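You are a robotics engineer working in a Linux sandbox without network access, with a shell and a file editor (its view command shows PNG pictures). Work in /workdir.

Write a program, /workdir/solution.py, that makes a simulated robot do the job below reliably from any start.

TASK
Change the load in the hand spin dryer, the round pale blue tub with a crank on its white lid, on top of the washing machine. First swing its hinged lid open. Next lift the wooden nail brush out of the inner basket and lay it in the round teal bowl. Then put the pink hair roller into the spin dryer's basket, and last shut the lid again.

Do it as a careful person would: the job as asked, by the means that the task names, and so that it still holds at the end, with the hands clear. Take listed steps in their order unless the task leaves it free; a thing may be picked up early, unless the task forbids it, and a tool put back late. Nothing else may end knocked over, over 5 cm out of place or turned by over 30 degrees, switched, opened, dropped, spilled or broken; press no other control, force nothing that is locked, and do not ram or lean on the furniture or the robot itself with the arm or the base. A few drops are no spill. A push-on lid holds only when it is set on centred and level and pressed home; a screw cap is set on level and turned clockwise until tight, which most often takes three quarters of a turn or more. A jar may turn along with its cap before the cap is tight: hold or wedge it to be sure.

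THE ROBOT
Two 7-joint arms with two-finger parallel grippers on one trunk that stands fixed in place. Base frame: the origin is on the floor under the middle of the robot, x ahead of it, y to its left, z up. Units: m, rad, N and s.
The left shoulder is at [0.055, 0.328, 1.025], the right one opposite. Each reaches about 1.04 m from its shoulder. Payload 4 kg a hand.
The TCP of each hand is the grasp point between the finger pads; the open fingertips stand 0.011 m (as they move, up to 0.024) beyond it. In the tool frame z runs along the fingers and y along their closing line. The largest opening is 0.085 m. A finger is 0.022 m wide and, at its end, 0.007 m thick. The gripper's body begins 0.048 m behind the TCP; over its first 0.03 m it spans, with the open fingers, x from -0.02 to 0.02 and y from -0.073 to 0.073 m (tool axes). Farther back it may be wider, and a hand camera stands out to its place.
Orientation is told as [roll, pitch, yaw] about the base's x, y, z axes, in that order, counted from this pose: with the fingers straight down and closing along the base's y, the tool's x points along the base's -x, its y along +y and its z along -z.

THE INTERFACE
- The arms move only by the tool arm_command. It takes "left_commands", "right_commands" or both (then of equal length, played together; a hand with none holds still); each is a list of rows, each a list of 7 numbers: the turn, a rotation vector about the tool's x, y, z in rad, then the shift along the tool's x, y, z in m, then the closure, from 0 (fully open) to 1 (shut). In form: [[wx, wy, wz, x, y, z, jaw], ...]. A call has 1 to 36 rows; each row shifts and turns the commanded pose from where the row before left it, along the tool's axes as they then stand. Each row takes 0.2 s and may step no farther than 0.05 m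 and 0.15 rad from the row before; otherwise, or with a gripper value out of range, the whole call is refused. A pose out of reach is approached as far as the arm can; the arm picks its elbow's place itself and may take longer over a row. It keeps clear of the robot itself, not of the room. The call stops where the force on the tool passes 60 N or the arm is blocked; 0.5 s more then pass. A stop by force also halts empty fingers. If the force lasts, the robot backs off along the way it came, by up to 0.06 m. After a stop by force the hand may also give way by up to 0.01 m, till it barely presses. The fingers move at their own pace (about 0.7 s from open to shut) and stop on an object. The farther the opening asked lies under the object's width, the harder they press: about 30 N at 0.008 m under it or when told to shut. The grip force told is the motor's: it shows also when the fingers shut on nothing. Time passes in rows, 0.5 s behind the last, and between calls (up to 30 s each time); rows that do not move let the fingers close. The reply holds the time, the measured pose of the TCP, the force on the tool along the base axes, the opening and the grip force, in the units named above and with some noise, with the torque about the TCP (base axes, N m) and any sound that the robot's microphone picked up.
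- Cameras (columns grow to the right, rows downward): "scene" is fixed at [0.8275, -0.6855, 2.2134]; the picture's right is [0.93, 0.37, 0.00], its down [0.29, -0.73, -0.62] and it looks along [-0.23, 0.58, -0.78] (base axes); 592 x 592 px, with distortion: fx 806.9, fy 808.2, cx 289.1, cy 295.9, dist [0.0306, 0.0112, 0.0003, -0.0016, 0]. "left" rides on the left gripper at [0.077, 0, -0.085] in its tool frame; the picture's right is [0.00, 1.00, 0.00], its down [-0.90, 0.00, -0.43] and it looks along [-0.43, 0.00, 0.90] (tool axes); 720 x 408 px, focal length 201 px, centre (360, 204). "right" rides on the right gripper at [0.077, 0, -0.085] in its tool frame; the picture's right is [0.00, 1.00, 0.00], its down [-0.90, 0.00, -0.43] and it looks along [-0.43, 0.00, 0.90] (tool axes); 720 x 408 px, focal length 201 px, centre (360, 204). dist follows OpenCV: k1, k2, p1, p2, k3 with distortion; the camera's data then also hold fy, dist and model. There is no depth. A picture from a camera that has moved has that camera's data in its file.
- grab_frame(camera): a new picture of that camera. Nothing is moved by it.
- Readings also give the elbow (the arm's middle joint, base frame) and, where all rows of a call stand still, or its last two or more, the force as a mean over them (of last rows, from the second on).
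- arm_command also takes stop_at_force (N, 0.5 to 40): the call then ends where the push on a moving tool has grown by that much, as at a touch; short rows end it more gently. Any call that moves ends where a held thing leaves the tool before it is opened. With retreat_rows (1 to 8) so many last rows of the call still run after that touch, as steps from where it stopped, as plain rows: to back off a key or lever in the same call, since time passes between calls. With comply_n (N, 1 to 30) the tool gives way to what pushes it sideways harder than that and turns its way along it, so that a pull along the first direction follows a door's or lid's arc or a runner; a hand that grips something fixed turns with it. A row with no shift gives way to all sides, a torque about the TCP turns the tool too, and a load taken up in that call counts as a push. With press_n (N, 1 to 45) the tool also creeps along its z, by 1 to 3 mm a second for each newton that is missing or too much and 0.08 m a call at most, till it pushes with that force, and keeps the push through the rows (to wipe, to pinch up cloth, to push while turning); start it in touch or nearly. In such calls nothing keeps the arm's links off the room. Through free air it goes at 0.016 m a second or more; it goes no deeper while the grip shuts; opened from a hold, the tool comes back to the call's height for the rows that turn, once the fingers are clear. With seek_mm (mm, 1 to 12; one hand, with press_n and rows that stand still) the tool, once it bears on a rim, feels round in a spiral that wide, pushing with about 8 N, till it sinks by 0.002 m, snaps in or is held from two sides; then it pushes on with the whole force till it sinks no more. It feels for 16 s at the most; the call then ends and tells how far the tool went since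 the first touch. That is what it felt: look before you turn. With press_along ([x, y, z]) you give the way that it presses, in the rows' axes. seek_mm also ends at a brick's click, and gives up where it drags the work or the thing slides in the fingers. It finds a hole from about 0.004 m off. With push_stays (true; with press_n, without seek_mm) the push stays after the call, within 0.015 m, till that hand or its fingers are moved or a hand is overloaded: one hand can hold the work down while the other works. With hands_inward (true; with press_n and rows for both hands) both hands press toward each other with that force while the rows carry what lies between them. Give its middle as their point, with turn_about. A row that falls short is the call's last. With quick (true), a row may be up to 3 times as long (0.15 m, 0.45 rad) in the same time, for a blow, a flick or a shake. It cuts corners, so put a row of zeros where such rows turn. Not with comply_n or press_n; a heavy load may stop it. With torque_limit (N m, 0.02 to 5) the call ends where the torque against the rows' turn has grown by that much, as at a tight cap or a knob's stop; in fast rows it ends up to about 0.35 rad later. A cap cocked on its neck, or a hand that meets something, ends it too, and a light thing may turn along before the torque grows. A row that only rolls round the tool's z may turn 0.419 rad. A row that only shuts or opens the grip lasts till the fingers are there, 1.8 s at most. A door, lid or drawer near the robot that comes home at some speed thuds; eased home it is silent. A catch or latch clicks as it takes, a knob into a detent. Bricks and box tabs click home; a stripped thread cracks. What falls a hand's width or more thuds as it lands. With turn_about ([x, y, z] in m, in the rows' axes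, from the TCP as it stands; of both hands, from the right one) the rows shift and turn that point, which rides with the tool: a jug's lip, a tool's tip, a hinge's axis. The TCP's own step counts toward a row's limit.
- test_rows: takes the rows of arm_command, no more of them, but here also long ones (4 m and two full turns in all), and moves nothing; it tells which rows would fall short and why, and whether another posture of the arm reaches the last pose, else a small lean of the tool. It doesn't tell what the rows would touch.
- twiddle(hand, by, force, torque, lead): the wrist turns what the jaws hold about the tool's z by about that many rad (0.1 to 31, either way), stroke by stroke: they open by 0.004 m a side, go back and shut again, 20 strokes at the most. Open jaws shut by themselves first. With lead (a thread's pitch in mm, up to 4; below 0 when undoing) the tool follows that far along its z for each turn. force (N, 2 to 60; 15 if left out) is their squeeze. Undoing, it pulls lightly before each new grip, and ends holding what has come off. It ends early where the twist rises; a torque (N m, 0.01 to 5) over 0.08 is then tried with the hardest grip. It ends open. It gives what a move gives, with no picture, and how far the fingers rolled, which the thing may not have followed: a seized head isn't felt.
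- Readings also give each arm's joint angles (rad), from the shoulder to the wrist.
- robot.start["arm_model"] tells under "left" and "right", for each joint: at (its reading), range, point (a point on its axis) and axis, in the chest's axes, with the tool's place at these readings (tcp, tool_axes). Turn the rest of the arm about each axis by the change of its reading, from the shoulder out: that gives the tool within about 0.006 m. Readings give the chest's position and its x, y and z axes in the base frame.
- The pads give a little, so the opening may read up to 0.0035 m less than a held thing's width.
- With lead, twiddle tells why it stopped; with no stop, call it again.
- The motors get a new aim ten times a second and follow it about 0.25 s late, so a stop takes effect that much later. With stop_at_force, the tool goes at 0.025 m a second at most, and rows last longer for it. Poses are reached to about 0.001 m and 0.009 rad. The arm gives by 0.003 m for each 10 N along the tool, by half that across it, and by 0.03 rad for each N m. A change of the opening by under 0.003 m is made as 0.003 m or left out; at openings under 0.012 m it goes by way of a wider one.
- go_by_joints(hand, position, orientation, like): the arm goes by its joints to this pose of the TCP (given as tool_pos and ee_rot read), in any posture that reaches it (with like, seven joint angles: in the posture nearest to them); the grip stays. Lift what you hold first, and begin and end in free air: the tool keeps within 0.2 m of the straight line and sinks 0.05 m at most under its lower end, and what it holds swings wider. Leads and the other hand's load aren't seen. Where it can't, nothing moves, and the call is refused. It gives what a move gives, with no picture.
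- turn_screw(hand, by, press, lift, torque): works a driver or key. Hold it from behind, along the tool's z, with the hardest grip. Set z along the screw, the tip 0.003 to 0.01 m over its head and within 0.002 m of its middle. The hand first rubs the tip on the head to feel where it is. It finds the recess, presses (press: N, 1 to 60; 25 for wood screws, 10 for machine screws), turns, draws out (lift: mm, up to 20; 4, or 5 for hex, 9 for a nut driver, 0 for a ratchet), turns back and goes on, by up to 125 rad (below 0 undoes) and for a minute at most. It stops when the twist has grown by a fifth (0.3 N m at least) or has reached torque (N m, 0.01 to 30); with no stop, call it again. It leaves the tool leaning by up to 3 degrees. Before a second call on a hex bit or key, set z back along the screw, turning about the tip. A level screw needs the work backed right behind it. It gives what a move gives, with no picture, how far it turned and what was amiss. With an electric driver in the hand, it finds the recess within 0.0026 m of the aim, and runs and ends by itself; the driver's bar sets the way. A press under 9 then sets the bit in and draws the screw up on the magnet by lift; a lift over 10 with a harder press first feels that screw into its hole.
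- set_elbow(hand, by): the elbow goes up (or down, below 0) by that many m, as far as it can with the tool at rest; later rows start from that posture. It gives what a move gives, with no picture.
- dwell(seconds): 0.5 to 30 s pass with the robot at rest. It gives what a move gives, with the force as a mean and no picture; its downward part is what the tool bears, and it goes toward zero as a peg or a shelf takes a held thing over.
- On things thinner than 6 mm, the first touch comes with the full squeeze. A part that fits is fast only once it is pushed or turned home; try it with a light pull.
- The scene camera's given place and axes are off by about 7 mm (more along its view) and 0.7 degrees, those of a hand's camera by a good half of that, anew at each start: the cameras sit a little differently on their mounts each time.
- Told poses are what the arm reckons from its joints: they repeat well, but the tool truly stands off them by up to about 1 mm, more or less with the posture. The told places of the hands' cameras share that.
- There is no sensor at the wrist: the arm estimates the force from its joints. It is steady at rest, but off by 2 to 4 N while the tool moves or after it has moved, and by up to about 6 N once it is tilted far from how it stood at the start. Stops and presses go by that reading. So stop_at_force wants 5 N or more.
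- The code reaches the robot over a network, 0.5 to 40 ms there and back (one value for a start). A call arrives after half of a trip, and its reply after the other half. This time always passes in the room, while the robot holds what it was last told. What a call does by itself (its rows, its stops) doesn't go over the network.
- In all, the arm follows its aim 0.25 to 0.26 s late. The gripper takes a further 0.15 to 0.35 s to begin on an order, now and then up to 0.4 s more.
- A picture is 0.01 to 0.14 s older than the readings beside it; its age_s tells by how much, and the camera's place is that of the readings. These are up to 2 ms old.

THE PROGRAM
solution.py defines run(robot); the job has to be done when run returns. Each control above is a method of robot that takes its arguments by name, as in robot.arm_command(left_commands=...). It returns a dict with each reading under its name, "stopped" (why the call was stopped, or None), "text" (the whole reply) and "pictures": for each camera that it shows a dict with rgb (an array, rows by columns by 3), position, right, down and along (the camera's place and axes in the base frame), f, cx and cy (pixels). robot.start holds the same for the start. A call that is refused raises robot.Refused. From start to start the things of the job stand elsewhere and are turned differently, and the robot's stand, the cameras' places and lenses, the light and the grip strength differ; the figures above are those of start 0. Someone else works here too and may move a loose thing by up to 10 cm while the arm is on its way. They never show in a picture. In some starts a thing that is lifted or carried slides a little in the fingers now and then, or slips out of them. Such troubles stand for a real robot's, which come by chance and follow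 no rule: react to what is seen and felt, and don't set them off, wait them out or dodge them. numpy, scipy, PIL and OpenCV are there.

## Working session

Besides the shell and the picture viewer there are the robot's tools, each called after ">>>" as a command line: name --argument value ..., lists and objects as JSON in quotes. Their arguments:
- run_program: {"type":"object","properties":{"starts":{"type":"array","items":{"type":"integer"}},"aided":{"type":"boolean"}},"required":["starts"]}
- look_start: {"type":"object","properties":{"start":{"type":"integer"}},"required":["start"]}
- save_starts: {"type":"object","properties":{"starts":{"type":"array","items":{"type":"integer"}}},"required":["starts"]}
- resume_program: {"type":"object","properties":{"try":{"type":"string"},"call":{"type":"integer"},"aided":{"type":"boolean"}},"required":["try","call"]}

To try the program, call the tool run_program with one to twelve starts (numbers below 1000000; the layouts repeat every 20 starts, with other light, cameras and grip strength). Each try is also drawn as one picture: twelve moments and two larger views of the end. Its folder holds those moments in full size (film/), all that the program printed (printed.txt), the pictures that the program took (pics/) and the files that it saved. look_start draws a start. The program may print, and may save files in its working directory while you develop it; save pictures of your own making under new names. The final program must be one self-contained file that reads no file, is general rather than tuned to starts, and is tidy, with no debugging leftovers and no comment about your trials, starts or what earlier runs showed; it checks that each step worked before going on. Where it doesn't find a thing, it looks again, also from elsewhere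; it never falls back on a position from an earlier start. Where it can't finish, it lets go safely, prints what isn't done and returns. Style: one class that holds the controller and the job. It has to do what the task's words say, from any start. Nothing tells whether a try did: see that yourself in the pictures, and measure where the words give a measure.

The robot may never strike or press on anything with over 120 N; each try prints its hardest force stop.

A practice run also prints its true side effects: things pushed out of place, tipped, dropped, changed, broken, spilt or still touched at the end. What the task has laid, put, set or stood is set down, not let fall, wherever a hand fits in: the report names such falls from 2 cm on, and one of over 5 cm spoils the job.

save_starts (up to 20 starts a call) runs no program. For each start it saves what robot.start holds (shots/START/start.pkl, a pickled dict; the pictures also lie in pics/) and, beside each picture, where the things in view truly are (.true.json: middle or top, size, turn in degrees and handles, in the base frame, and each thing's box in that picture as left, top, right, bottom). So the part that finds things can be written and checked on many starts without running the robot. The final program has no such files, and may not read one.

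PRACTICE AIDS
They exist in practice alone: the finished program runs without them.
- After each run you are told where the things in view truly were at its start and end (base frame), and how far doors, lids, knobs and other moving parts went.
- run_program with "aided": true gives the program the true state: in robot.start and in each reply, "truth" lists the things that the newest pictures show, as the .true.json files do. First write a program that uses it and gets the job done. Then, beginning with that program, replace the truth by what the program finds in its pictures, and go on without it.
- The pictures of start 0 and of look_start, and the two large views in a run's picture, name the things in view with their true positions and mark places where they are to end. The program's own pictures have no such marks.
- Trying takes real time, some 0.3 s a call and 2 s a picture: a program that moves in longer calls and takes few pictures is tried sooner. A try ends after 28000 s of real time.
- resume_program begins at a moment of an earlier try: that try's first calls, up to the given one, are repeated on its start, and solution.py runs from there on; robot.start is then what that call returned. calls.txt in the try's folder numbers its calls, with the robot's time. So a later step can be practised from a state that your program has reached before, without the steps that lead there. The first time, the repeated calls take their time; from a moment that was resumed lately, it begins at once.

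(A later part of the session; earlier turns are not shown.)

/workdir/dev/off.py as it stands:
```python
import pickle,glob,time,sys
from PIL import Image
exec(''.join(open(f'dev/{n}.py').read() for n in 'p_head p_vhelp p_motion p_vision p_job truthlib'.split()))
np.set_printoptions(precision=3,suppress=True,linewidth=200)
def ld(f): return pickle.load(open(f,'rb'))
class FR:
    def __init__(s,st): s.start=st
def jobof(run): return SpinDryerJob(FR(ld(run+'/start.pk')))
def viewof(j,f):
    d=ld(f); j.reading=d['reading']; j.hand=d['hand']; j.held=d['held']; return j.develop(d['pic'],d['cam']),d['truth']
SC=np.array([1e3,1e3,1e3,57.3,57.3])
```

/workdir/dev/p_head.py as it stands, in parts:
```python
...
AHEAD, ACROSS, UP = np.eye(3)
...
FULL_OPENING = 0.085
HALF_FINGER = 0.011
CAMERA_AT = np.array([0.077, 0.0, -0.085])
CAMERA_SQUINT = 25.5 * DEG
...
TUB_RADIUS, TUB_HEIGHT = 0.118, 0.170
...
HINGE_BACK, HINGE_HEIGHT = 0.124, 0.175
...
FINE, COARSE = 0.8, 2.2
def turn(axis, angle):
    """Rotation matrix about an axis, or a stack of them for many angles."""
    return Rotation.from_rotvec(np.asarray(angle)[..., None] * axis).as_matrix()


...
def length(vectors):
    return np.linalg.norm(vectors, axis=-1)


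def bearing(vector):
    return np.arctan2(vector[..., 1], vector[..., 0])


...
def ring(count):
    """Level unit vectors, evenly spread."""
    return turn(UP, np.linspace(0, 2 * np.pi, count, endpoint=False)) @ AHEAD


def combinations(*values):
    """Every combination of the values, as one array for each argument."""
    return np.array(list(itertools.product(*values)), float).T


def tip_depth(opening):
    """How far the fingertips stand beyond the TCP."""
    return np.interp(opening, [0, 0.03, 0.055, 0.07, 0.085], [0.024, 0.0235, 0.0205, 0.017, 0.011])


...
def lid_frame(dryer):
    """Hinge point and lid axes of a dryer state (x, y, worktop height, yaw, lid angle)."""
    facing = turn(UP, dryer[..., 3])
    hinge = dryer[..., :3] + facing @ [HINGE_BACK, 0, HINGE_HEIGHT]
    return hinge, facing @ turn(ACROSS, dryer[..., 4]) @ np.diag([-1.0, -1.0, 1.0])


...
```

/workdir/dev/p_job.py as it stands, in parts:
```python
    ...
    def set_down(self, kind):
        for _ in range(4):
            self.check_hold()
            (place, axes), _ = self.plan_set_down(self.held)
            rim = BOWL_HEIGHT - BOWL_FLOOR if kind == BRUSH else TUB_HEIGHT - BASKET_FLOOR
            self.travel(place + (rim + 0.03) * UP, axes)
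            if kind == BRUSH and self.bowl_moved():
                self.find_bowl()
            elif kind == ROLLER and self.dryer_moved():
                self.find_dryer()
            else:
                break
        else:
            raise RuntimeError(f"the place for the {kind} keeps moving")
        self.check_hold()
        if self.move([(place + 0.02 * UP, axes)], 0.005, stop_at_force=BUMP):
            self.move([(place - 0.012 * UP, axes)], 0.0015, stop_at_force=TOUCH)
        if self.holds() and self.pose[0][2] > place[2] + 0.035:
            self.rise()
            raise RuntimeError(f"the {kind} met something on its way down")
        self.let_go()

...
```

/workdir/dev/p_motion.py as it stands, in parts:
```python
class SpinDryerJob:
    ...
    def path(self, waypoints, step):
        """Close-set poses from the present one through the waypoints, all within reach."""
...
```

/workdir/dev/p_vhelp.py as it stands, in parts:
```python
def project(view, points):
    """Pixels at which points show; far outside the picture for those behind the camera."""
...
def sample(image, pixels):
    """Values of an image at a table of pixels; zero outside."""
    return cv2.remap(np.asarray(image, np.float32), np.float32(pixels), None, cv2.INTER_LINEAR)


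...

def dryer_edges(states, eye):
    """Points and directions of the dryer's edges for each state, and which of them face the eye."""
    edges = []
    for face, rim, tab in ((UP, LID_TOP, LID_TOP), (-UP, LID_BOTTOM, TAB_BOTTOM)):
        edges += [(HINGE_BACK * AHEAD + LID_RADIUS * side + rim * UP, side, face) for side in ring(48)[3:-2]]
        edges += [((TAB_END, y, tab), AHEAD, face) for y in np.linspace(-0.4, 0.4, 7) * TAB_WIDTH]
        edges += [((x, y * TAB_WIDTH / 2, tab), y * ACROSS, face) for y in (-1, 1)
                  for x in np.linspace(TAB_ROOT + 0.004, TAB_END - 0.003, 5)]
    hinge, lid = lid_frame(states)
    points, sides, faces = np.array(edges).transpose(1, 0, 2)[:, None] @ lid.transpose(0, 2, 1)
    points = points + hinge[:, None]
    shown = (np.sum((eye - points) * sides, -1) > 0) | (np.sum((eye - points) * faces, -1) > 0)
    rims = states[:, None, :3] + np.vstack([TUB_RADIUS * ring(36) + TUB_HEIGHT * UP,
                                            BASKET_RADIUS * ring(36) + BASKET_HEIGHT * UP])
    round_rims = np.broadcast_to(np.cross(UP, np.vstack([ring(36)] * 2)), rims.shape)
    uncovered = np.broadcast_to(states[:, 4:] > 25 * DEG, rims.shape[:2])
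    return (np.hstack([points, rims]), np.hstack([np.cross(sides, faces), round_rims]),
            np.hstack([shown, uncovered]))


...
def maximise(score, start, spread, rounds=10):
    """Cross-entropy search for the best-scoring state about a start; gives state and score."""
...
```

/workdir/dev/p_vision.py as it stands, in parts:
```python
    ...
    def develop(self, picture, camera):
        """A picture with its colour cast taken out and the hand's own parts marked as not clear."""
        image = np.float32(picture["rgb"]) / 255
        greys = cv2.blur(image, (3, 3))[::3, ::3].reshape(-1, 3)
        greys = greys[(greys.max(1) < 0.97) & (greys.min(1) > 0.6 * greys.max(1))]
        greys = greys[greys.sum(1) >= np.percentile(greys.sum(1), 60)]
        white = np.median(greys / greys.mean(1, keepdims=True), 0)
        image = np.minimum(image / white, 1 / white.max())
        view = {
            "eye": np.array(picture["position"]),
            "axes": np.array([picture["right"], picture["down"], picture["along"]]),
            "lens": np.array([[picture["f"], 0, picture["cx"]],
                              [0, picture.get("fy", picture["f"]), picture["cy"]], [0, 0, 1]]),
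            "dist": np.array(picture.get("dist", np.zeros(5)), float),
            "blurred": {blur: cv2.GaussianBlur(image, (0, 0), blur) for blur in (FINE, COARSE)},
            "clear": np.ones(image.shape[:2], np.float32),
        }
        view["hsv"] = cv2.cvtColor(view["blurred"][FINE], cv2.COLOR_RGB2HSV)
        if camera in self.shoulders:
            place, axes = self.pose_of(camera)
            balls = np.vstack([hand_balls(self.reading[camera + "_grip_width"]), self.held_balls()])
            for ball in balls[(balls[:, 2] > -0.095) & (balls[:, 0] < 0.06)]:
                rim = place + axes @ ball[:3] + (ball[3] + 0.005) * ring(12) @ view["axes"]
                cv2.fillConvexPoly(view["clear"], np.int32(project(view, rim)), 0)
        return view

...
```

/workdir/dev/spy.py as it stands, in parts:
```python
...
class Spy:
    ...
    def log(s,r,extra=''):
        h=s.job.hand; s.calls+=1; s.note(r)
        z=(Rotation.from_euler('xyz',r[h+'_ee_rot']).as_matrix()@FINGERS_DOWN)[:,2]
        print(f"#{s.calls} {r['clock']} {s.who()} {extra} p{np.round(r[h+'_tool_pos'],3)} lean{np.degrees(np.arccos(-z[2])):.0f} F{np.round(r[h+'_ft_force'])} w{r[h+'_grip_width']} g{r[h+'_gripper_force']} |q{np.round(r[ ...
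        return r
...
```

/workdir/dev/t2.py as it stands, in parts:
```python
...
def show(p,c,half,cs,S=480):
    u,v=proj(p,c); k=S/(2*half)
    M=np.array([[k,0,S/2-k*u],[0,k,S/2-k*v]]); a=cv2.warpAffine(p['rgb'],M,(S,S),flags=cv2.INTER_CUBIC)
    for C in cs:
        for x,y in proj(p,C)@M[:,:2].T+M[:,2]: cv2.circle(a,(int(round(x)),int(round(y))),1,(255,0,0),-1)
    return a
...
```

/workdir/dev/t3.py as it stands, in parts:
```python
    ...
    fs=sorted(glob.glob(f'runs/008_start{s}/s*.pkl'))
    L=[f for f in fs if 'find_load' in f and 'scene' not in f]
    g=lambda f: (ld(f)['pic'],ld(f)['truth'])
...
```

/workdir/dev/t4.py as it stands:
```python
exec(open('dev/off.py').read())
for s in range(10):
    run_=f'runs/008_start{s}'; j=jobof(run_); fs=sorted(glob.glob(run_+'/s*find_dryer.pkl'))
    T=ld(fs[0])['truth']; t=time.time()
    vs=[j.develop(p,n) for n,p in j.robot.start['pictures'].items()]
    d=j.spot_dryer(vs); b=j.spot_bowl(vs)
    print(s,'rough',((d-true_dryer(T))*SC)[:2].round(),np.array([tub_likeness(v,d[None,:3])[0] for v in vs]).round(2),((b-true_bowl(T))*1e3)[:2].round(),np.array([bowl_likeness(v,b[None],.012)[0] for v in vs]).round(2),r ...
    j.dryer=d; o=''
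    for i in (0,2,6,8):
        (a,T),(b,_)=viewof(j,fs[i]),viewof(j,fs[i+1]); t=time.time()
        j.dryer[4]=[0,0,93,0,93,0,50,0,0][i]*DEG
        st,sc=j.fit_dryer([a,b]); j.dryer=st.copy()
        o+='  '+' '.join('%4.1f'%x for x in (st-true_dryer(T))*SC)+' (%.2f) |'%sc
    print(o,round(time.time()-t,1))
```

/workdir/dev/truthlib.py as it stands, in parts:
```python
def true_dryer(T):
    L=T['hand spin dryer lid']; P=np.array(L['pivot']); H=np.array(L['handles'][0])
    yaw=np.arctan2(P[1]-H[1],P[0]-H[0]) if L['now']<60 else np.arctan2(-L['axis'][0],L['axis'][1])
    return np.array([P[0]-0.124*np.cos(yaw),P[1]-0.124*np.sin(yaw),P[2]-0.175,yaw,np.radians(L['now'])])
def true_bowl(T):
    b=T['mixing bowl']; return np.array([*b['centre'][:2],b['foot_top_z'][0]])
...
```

View /workdir/dev/m.png

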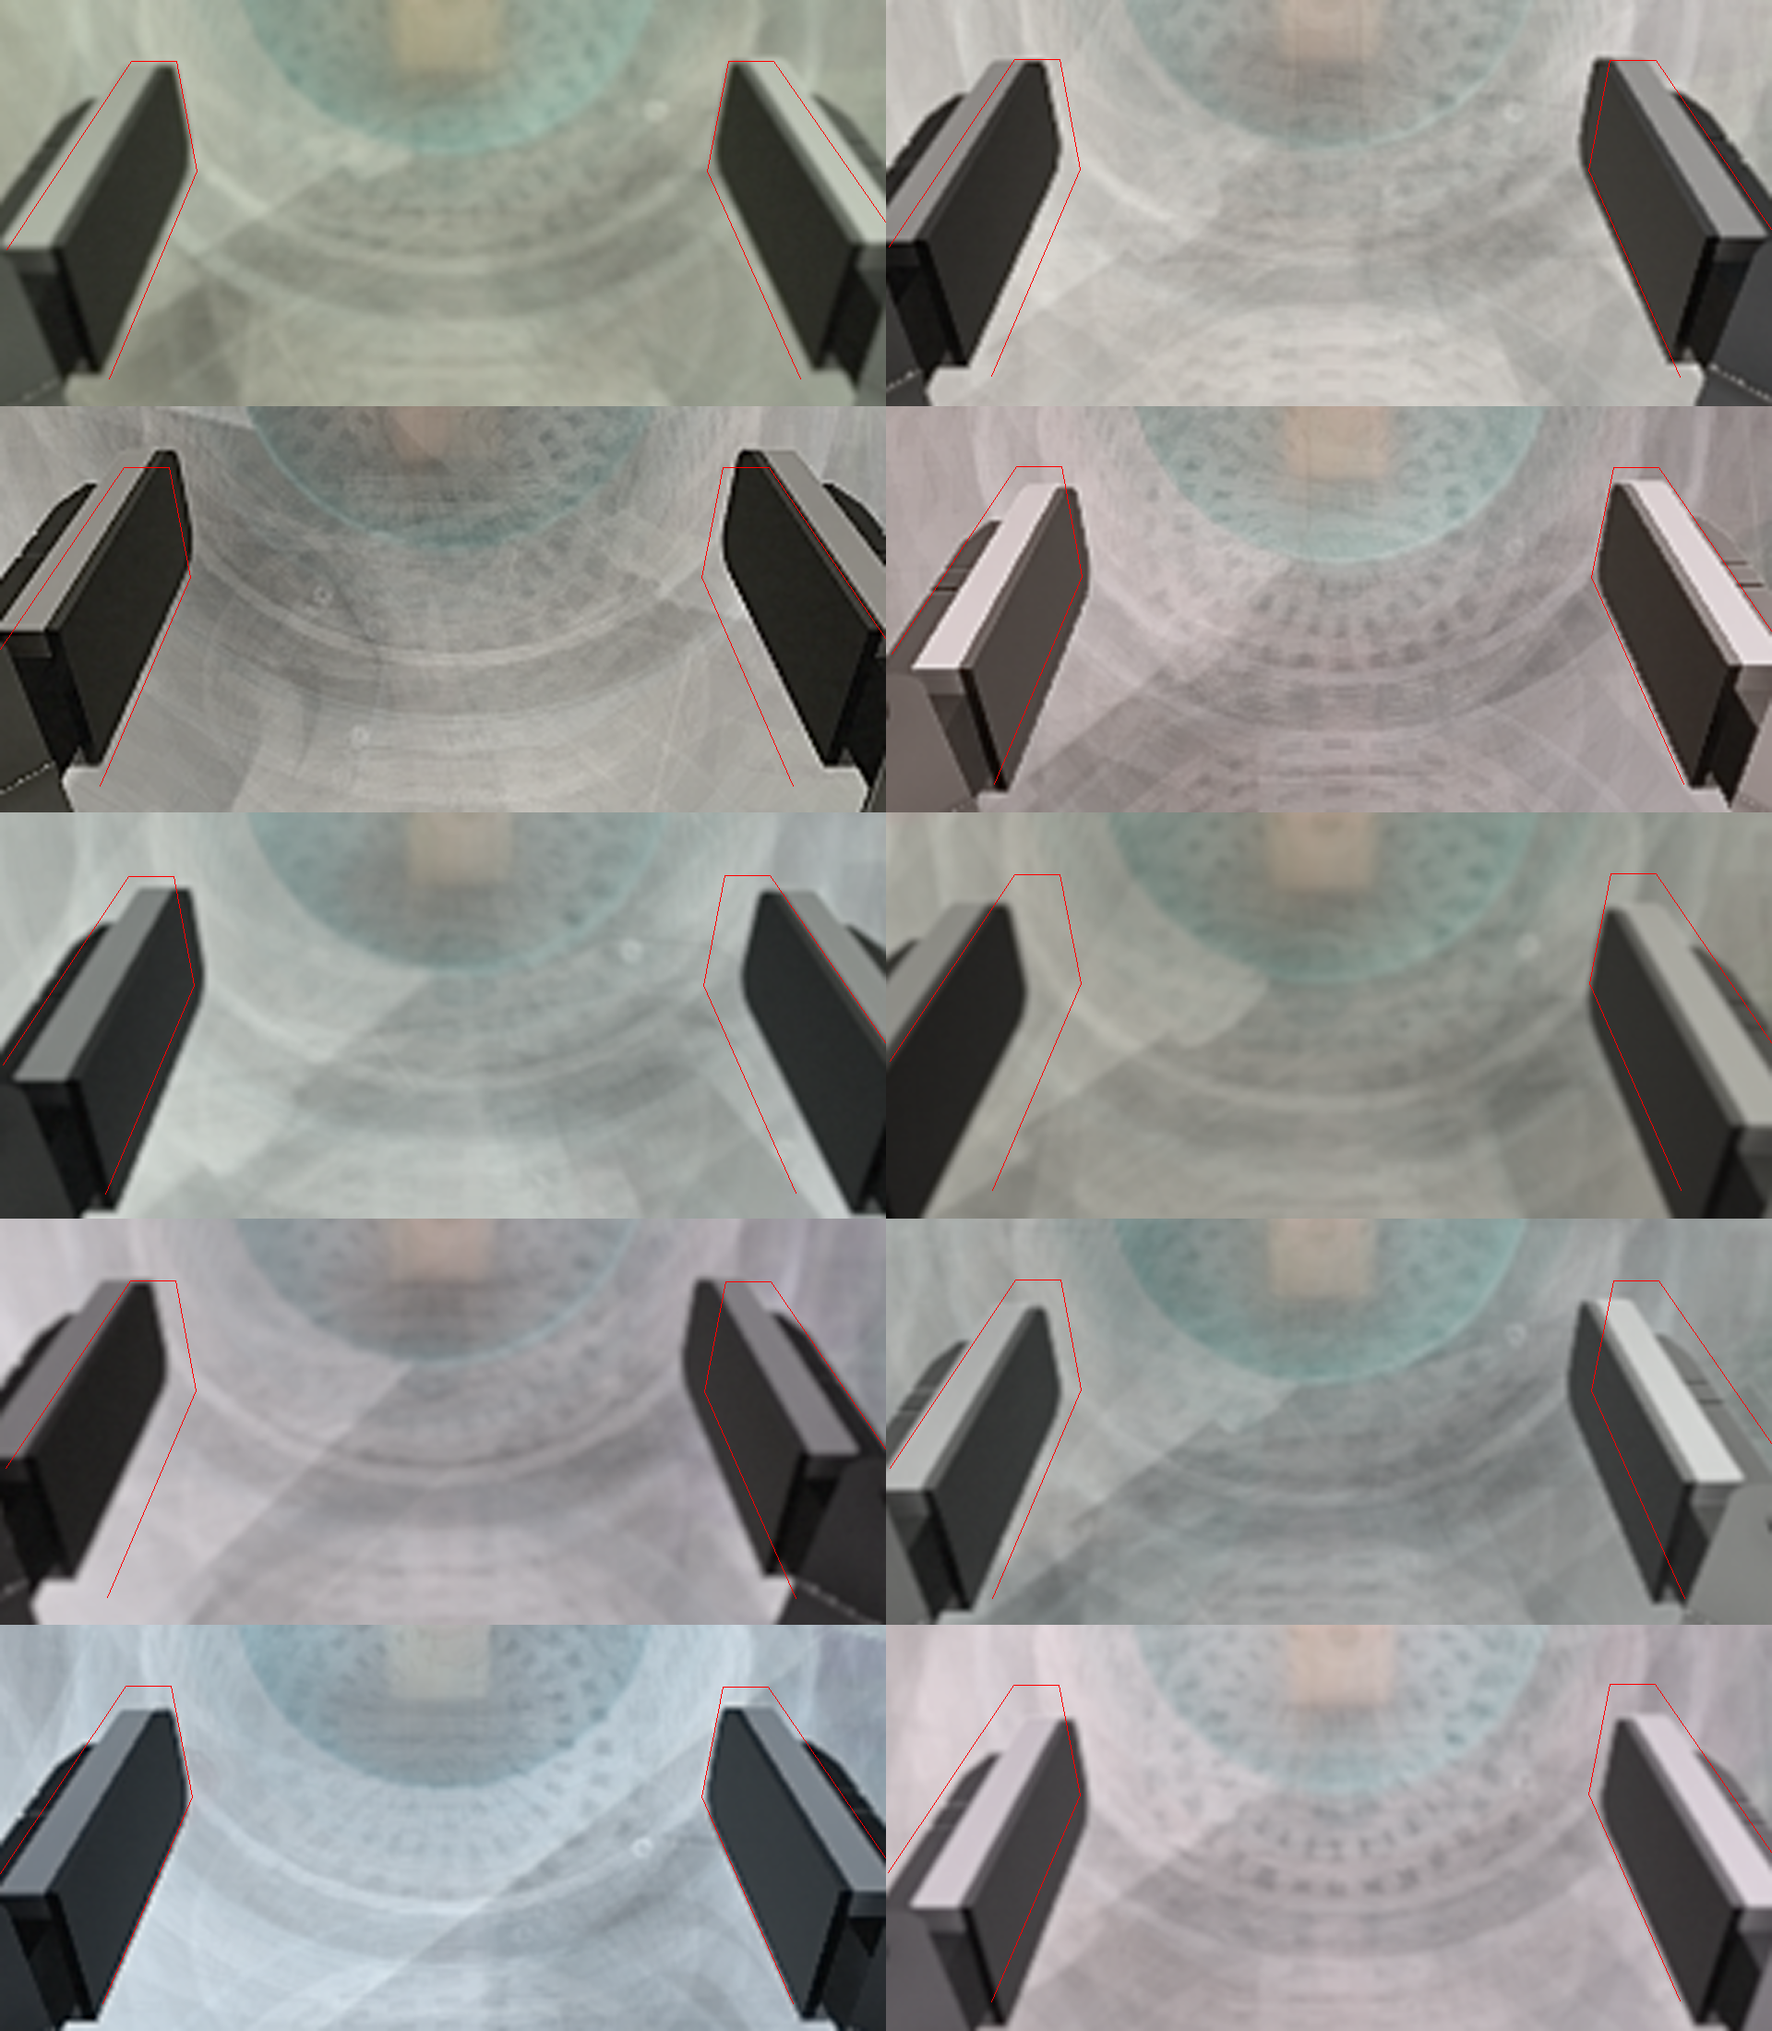

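```bash
cd /workdir && python - <<'E'
import re
s=open('dev/p_vhelp.py').read()
s=s.replace('''def dryer_edges(states, eye):''','''def pad_likeness(view, tool, errors, blur):
    """For each error in the hand camera's place: how well the open fingers' dark pads then show."""
    place, axes = tool
    half, tip = FULL_OPENING / 2, tip_depth(FULL_OPENING)
    corners = [(HALF_FINGER, half + 0.002, -0.02), (HALF_FINGER, half + 0.002, tip),
               (HALF_FINGER, half + 0.0005, tip), (-HALF_FINGER, half + 0.0005, tip),
               (-HALF_FINGER, half + 0.0005, -0.02)]
    outline = np.vstack([np.linspace(a, b, int(length(np.subtract(a, b)) / 0.002) + 3)[1:-1]
                         for a, b in zip(corners, corners[1:])])
    shade = np.log(view["blurred"][blur].mean(2) + 0.05)
    total = 0
    for side in (-1, 1):
        pixels = project(view, place + (outline * [1, side, 1] - errors[:, None]) @ axes.T)
        along = np.gradient(pixels, axis=1)
        outward = side * blur * along[..., ::-1] * [-1, 1] / length(along)[..., None]
        total = total + np.tanh(3 * (sample(shade, pixels + outward) - sample(shade, pixels - outward)))
    return total.mean(1) / 2


def dryer_edges(states, eye):''')
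open('dev/p_vhelp.py','w').write(s)
E
cat > dev/t6.py <<'E'
exec(open('dev/off.py').read())
CAMAX=np.array([[0,1,0],[-np.cos(CAMERA_SQUINT),0,-np.sin(CAMERA_SQUINT)],[-np.sin(CAMERA_SQUINT),0,np.cos(CAMERA_SQUINT)]])
def toolof(v):
    ax=v['axes'].T@CAMAX; return v['eye']-ax@CAMERA_AT,ax
def cal(vs):
    e,_=maximise(lambda E:sum(pad_likeness(v,toolof(v),E,COARSE) for v in vs),np.zeros(3),[0.004]*3,6)
    return maximise(lambda E:sum(pad_likeness(v,toolof(v),E,FINE) for v in vs)/len(vs),e,[0.001]*3,10)
if __name__=='__main__':
  R={}
  for s in range(10):
    run_=f'runs/008_start{s}'; j=jobof(run_); fs=sorted(glob.glob(run_+'/s*_[lr]*_*.pkl'))
    vs=[]
    for f in fs:
        d=ld(f)
        if d['cam']!='scene' and d['reading'][d['cam']+'_grip_width']>0.0845: vs.append(viewof(j,f)[0])
    e,sc=cal(vs); R[s]=e
    o=''
    for sub in (vs[:1],vs[1:2],vs[:2],vs[2:4]):
        e2,s2=cal(sub); o+=f' | {((e2-e)*1e3).round(1)} {s2:.2f}'
    print(s,(e*1e3).round(1),round(sc,2),o)
  pickle.dump(R,open('dev/mount.pk','wb')); print(np.mean(list(R.values()),0)*1e3,np.std(list(R.values()),0)*1e3)
E
python dev/t6.py
```

```text
0 [-1.7 -1.4  1.3] 0.84  | [-0.2 -0.   1.1] 0.94 | [-0.1 -0.1  0.9] 0.89 | [-0.1 -0.   0.9] 0.91 | [-0.1 -0.  -0. ] 0.83
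1 [-1.5  1.6  0.1] 0.9  | [0.1 0.  0.5] 0.96 | [ 0.1 -0.   0.5] 0.95 | [0.  0.  0.5] 0.96 | [0.1 0.1 0.4] 0.93
2 [-5.1 -2.   1.4] 0.9  | [0.1 0.1 0.6] 0.98 | [0.  0.1 0.7] 0.97 | [0.1 0.1 0.7] 0.98 | [-0.  -0.   0.2] 0.89
3 [ 2.8 -2.3 -1.1] 0.82  | [ 0.  -0.1  0.7] 0.91 | [-0.1 -0.1  0.4] 0.86 | [-0.  -0.1  0.5] 0.88 | [-0.   0.   0.2] 0.73
4 [-1.5 -4.5  5. ] 0.91  | [-0.2 -0.   0.5] 0.96 | [-0.1 -0.   0.7] 0.96 | [-0.1 -0.   0.5] 0.96 | [-0.1  0.  -0.7] 0.87
5 [-2.5  3.8  9.7] 0.79  | [-0.2 -0.   0.6] 0.91 | [-0.  -0.2 -0.5] 0.81 | [-0.1 -0.1  0.2] 0.85 | [-0.2 -0.1 -0.4] 0.69
6 [-0.4  3.2 -0.5] 0.88  | [-0.1 -0.   0.3] 0.94 | [-0.1  0.   0.2] 0.94 | [-0.1 -0.   0.3] 0.94 | [-0.   0.   0.1] 0.86
7 [ 4.1  2.6 -0.6] 0.73  | [-0.2 -0.   0.7] 0.92 | [ 0.  -0.1 -0.1] 0.74 | [-0.1 -0.1  0.2] 0.83 | [0.1 0.  0.3] 0.76
8 [ 1.7 -0.5  2. ] 0.93  | [-0.   0.   0.3] 0.97 | [-0.   0.   0.2] 0.97 | [-0.1  0.   0.3] 0.97 | [0.  0.  0.1] 0.93
9 [ 4.5 -2.4  1.1] 0.86  | [-0.3 -0.1  0.7] 0.95 | [-0.1 -0.1  0.4] 0.91 | [-0.2 -0.1  0.5] 0.93 | [-0.1  0.   0.1] 0.89
[ 0.041 -0.192  1.837] [2.968 2.668 3.092]
```

```bash
cd /workdir && cat >> dev/off.py <<'E'
CAMAX=np.array([[0,1,0],[-np.cos(CAMERA_SQUINT),0,-np.sin(CAMERA_SQUINT)],[-np.sin(CAMERA_SQUINT),0,np.cos(CAMERA_SQUINT)]])
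import os
MOUNT=ld('dev/mount.pk') if os.path.exists('dev/mount.pk') else {}
def cview(j,f,s):
    v,T=viewof(j,f)
    if 'scene' not in f: v['eye']=v['eye']+v['axes'].T@CAMAX@MOUNT[s]
    return v,T
E
sed -i 's/viewof(j,fs\[i\]),viewof(j,fs\[i+1\])/cview(j,fs[i],s),cview(j,fs[i+1],s)/' dev/t4.py && python dev/t4.py | grep -v rough
cat > dev/t7.py <<'E'
exec(open('dev/off.py').read())
ims=[]
for s in (2,):
    run_=f'runs/008_start{s}'; j=jobof(run_); fs=sorted(glob.glob(run_+'/s*dryer*.pkl'))
    for i in (0,1,2,3,4,9):
        v,T=cview(j,fs[i],s); st=true_dryer(T)
        P,D,sh=dryer_edges(st[None],v['eye']); px=project(v,P[0][sh[0]])
        k=3; x0,y0=220,50
        c=cv2.resize(ld(fs[i])['pic']['rgb'][y0:y0+300,x0:x0+280],None,fx=k,fy=k,interpolation=cv2.INTER_CUBIC)
        for p in (px-[x0,y0]+0.5)*k-0.5: cv2.circle(c,tuple(np.int32(p.round())),1,(255,0,0),-1)
        for h in (0,0.01,0.03,0.06,0.1,0.14):
          for p in (project(v,st[:3]+h*UP+TUB_RADIUS*ring(40))-[x0,y0]+0.5)*k-0.5:
            if i in(1,2): cv2.circle(c,tuple(np.int32(p.round())),1,(255,255,0),-1)
        ims.append(c)
Image.fromarray(np.vstack([np.hstack(ims[i:i+3]) for i in range(0,len(ims),3)])).save('dev/m.png')
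E
python dev/t7.py
```

```text
   1.0  2.4  2.8  0.5  0.2 (0.58) |   2.9  1.9  2.0  0.6 -3.3 (0.46) |   2.6  2.0 -0.8 -0.1  0.2 (0.45) |   3.3  3.4  1.0  0.8  0.1 (0.57) | 0.6
   0.6  0.6  3.0 -0.4 -0.0 (0.54) |   5.6  2.5  0.8 -0.4 -2.2 (0.49) |  -3.4  1.4  4.4 -0.1  0.4 (0.48) |   0.2  1.1  2.8 -0.5  0.1 (0.48) | 0.7
  -1.7  0.2  4.9  0.5 -1.5 (0.52) |   3.2 -1.0  0.2  0.4 -2.8 (0.49) |   2.3 -0.7 -0.8  0.1 -0.2 (0.50) |   0.9  1.0  2.4  0.8 -0.0 (0.53) | 0.7
   0.4 -0.0  2.1  0.1 -0.0 (0.61) |   3.8  0.8 -0.1  0.3 -3.5 (0.53) |   2.7  1.9  1.4  0.1 -0.9 (0.48) |   0.3  0.4  2.4 -0.0 -0.1 (0.60) | 0.7
   3.9  2.7 -0.5  0.2 -0.2 (0.51) |  -1.7 -0.6  1.0  0.8  0.3 (0.51) |  -3.3  0.7  3.0 -0.4  0.7 (0.48) |   0.1  2.3  3.8  0.6 -1.0 (0.52) | 0.7
  -0.8  0.1  0.8 -0.2  0.7 (0.51) |   3.6 -0.3  1.2 -0.7 -4.5 (0.46) |   2.6 -0.7  0.7 -0.7 -1.2 (0.43) |   0.5  1.7  0.8  0.3  0.1 (0.51) | 0.6
   1.2  1.7  2.8 -0.1 -0.2 (0.54) |   5.0  0.8  3.4  0.6 -4.9 (0.50) |   5.0  2.1  2.7 -0.3 -1.4 (0.48) |  -0.3  1.4  5.6  0.1 -1.8 (0.54) | 0.6
   0.0  3.0  0.3  0.8  0.3 (0.55) |   3.0  1.2  1.0  1.1 -3.3 (0.50) |  -4.9  1.7  0.3  1.3  0.6 (0.47) |  -0.4  3.4  0.2  0.9  0.8 (0.55) | 0.7
  -0.0  1.5 -0.9  0.3 -0.9 (0.52) |  -0.7 -2.7 -1.4  1.4 -1.5 (0.52) |  -5.6 -0.1  1.4  1.1 -1.1 (0.48) |  -2.0  0.6 -1.6  0.7  0.8 (0.51) | 0.7
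  -1.3  0.2  4.5 -0.2 -1.7 (0.61) |   4.3  1.4  1.8 -0.4 -4.1 (0.51) |  -2.8  0.5  6.0 -0.2 -1.9 (0.50) |   0.9  0.6  2.3 -0.0 -0.1 (0.61) | 0.8
```

View /workdir/dev/m.png

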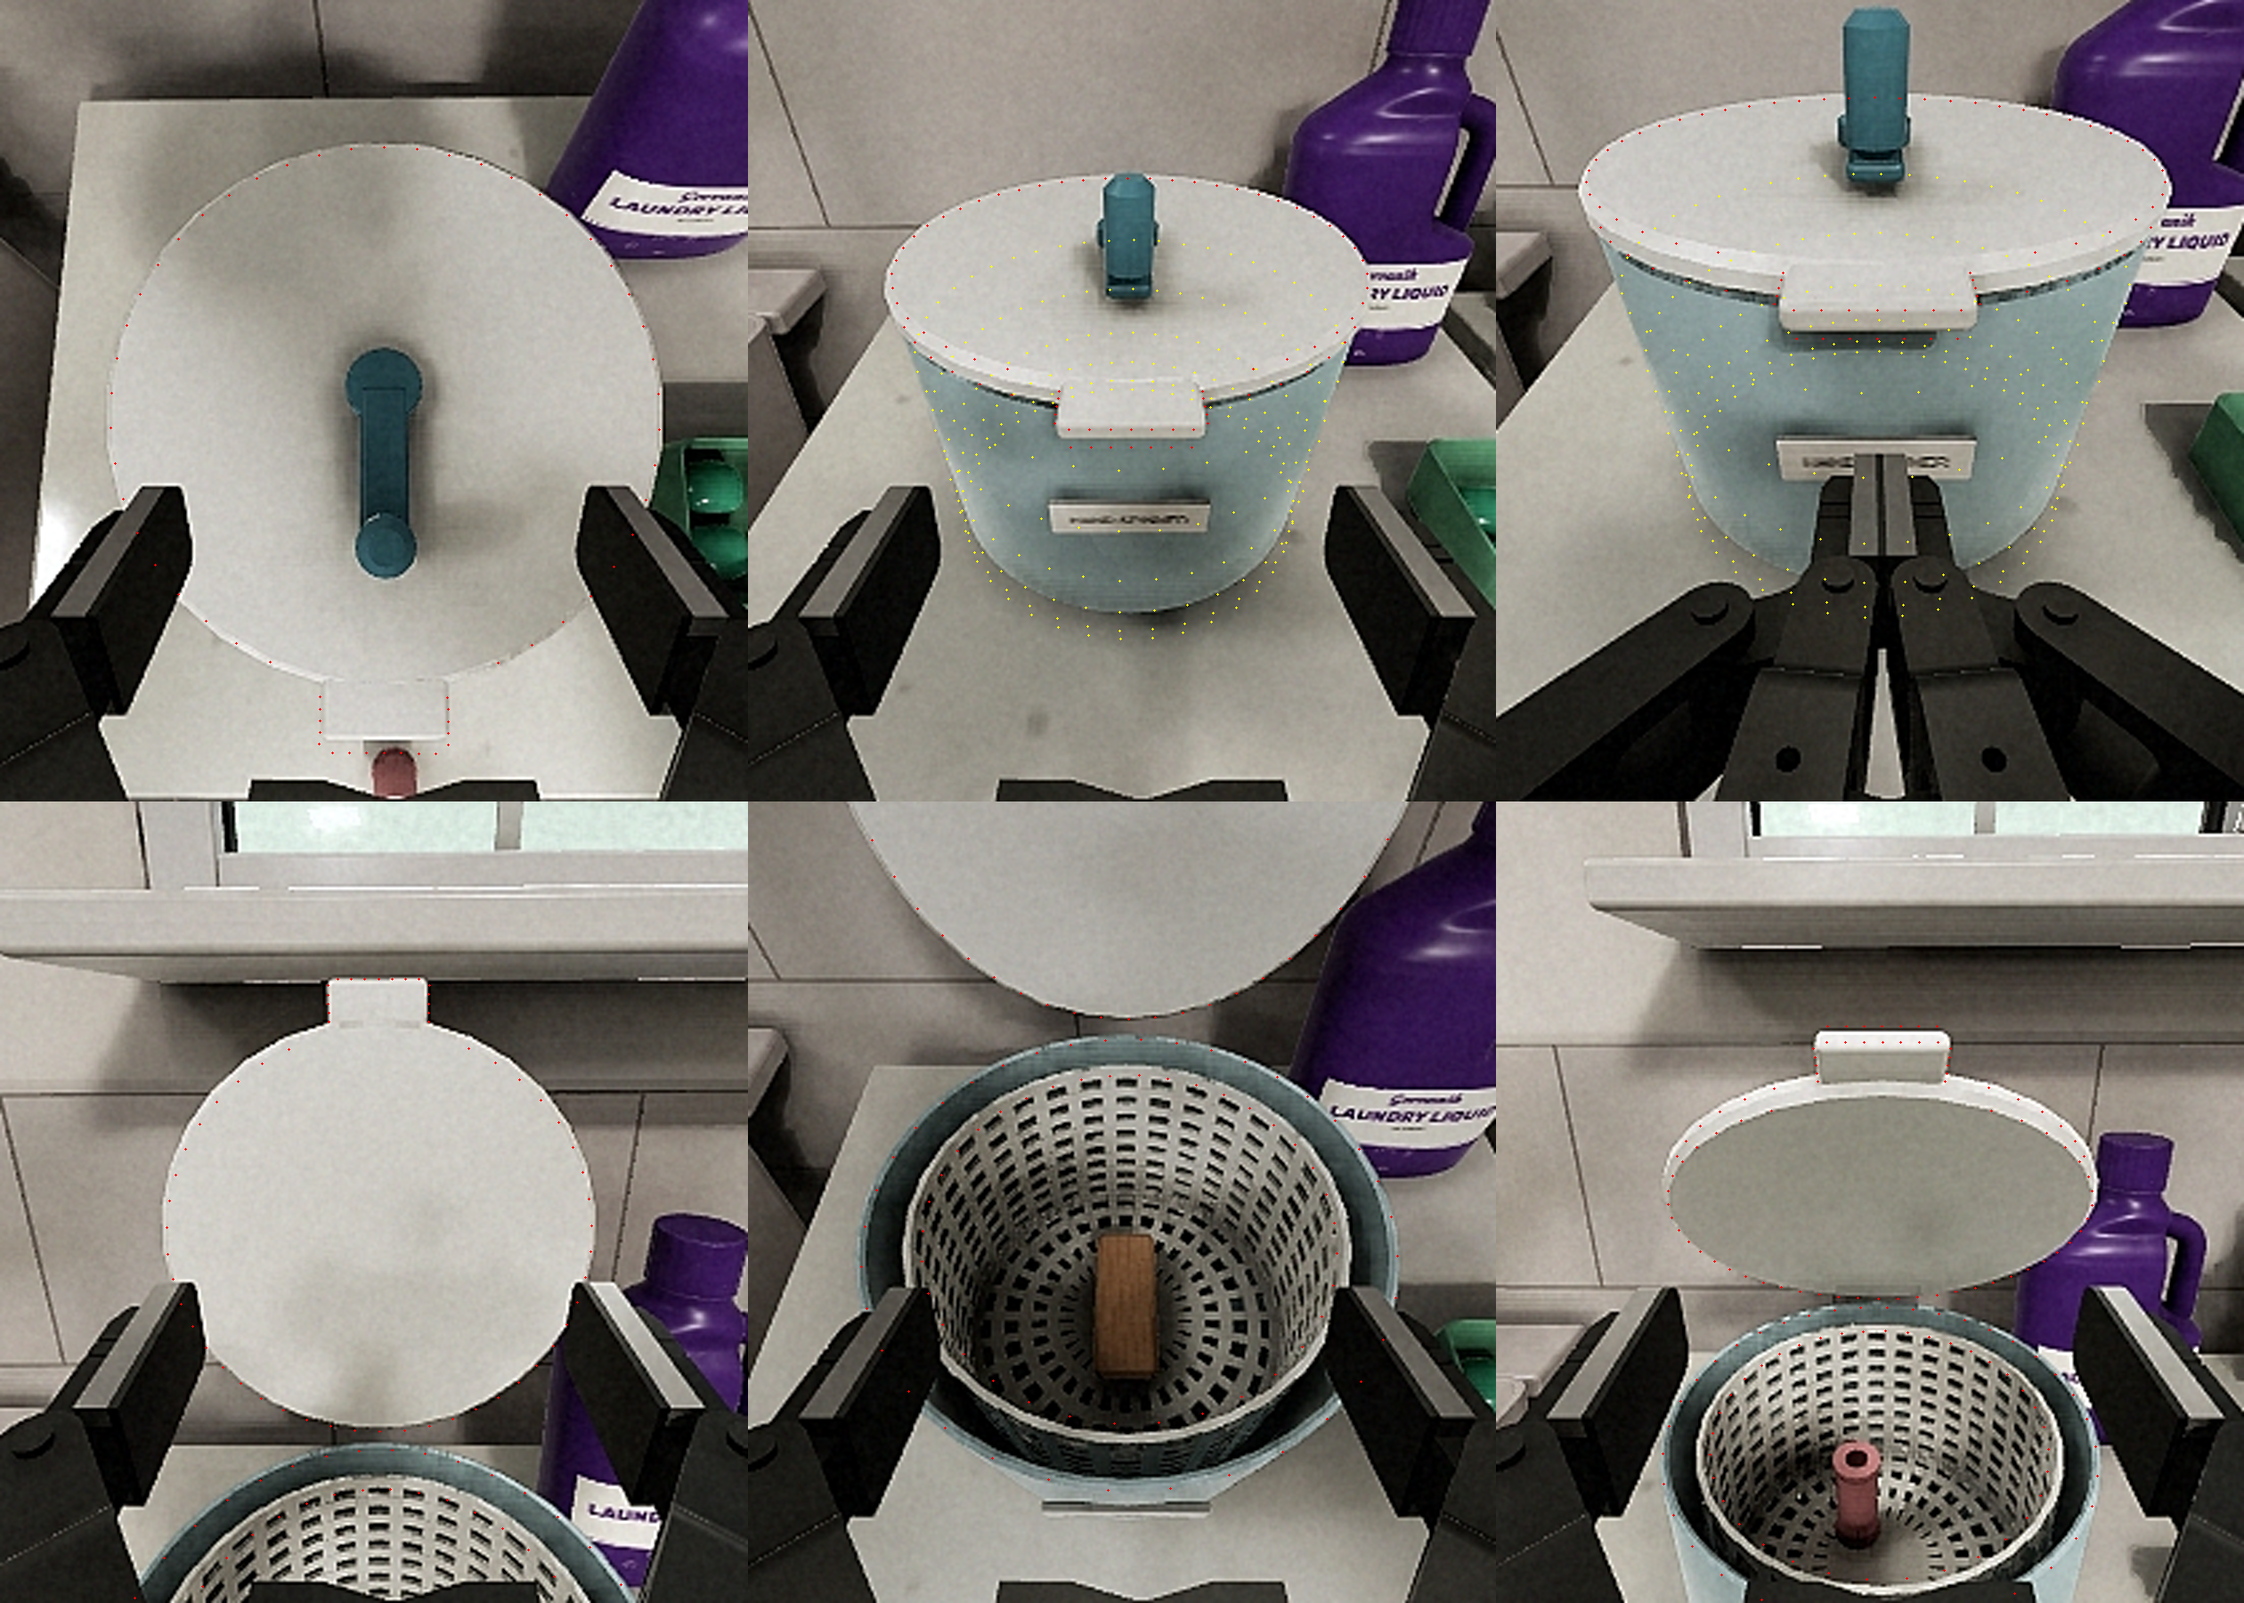

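```bash
cd /workdir && sed -i 's/picture\["cx"\]\],/picture["cx"] - 0.5],/; s/picture\["cy"\]\], \[0, 0, 1\]/picture["cy"] - 0.5], [0, 0, 1]/' dev/p_motion.py dev/p_vision.py && grep -n '"c[xy]"' dev/p_*.py && python dev/t6.py | tail -1
cat > dev/t8.py <<'E'
exec(open('dev/off.py').read())
import matplotlib; matplotlib.use('Agg'); import matplotlib.pyplot as plt
V=[]
for s in range(10):
    run_=f'runs/008_start{s}'; j=jobof(run_)
    for f in sorted(glob.glob(run_+'/s*_[lr]*_*.pkl')):
        if 'scene' in f: continue
        v,T=cview(j,f,s); v.pop('hsv'); v['blurred'].pop(COARSE); V.append((v,true_dryer(T),true_bowl(T),f))
def resp(v,P,D):
    im=v['blurred'][FINE]; px=project(v,P); al=project(v,P+0.001*D)-px; al*=FINE/(length(al)[...,None]+1e-9)
    a,l=[length(sample(im,px+st)-sample(im,px-st)) for st in (al[...,::-1]*[1,-1],al)]
    e=np.maximum(a-l,0); return np.where(sample(v['clear'],px)>0.99,e/(e+0.06),0.25).mean(1)
fig,ax=plt.subplots(2,3,figsize=(18,12)); ax=ax.ravel()
def scan(k,name,rs,hs,fn,sel):
    r,h=combinations(rs,hs); tot=0;n=0
    for v,d,b,f in V:
        if sel(v,d,f): tot=tot+resp(v,*fn(r[:,None,None],h[:,None,None],d,b,v)); n+=1
    tot=(tot/n).reshape(len(rs),len(hs)); ax[k].pcolormesh(rs,hs,tot.T); ax[k].set_title(name); ax[k].grid()
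    i=np.argmax(tot); print(name,n,r[i].round(4),h[i].round(4),tot.max().round(2))
R=ring(48); Tn=np.cross(UP,R)
def lidrim(r,h,d,b,v):
    H,L=lid_frame(d); return H+(HINGE_BACK*AHEAD+r*R+h*UP)@L.T,Tn@L.T
def tab(r,h,d,b,v):
    H,L=lid_frame(d); return H+(r*AHEAD+np.linspace(-.02,.02,9)[:,None]*ACROSS+h*UP)@L.T,ACROSS@L.T
def tub(r,h,d,b,v): return d[:3]+r*R+h*UP,Tn
def foot(r,h,d,b,v):
    Q=turn(UP,bearing(v['eye']-d[:3])+np.linspace(-1,1,15))@AHEAD; return d[:3]+r*Q+h*UP,np.cross(UP,Q)
def bowl(r,h,d,b,v): return b+r*R+h*UP,Tn
A=lambda a,b:np.arange(a,b,0.0005)
scan(0,'lid',A(.108,.128),A(-.012,.018),lidrim,lambda v,d,f:'dryer' in f)
scan(1,'tab',A(.252,.274),A(-.008,.018),tab,lambda v,d,f:'dryer' in f)
scan(2,'tub',A(.085,.128),A(.15,.18),tub,lambda v,d,f:d[4]>.5 and length(v['eye'][:2]-d[:2])<.2)
scan(3,'foot',A(.09,.125),A(-.015,.02),foot,lambda v,d,f:length(v['eye'][:2]-d[:2])>.2)
scan(4,'bowl',A(.058,.08),A(.045,.075),bowl,lambda v,d,f:'find_bowl' in f or 'find_load' in f)
plt.tight_layout(); plt.savefig('dev/m.png',dpi=80)
E
python dev/t8.py
```

```text
dev/p_vision.py:14:            "lens": np.array([[picture["f"], 0, picture["cx"] - 0.5],
dev/p_vision.py:15:                              [0, picture.get("fy", picture["f"]), picture["cy"] - 0.5], [0, 0, 1]]),
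[ 0.276 -0.463  1.968] [2.971 2.67  3.082]Traceback (most recent call last):
  File "/workdir/dev/t8.py", line 2, in <module>
    import matplotlib; matplotlib.use('Agg'); import matplotlib.pyplot as plt
    ^^^^^^^^^^^^^^^^^
ModuleNotFoundError: No module named 'matplotlib'
```

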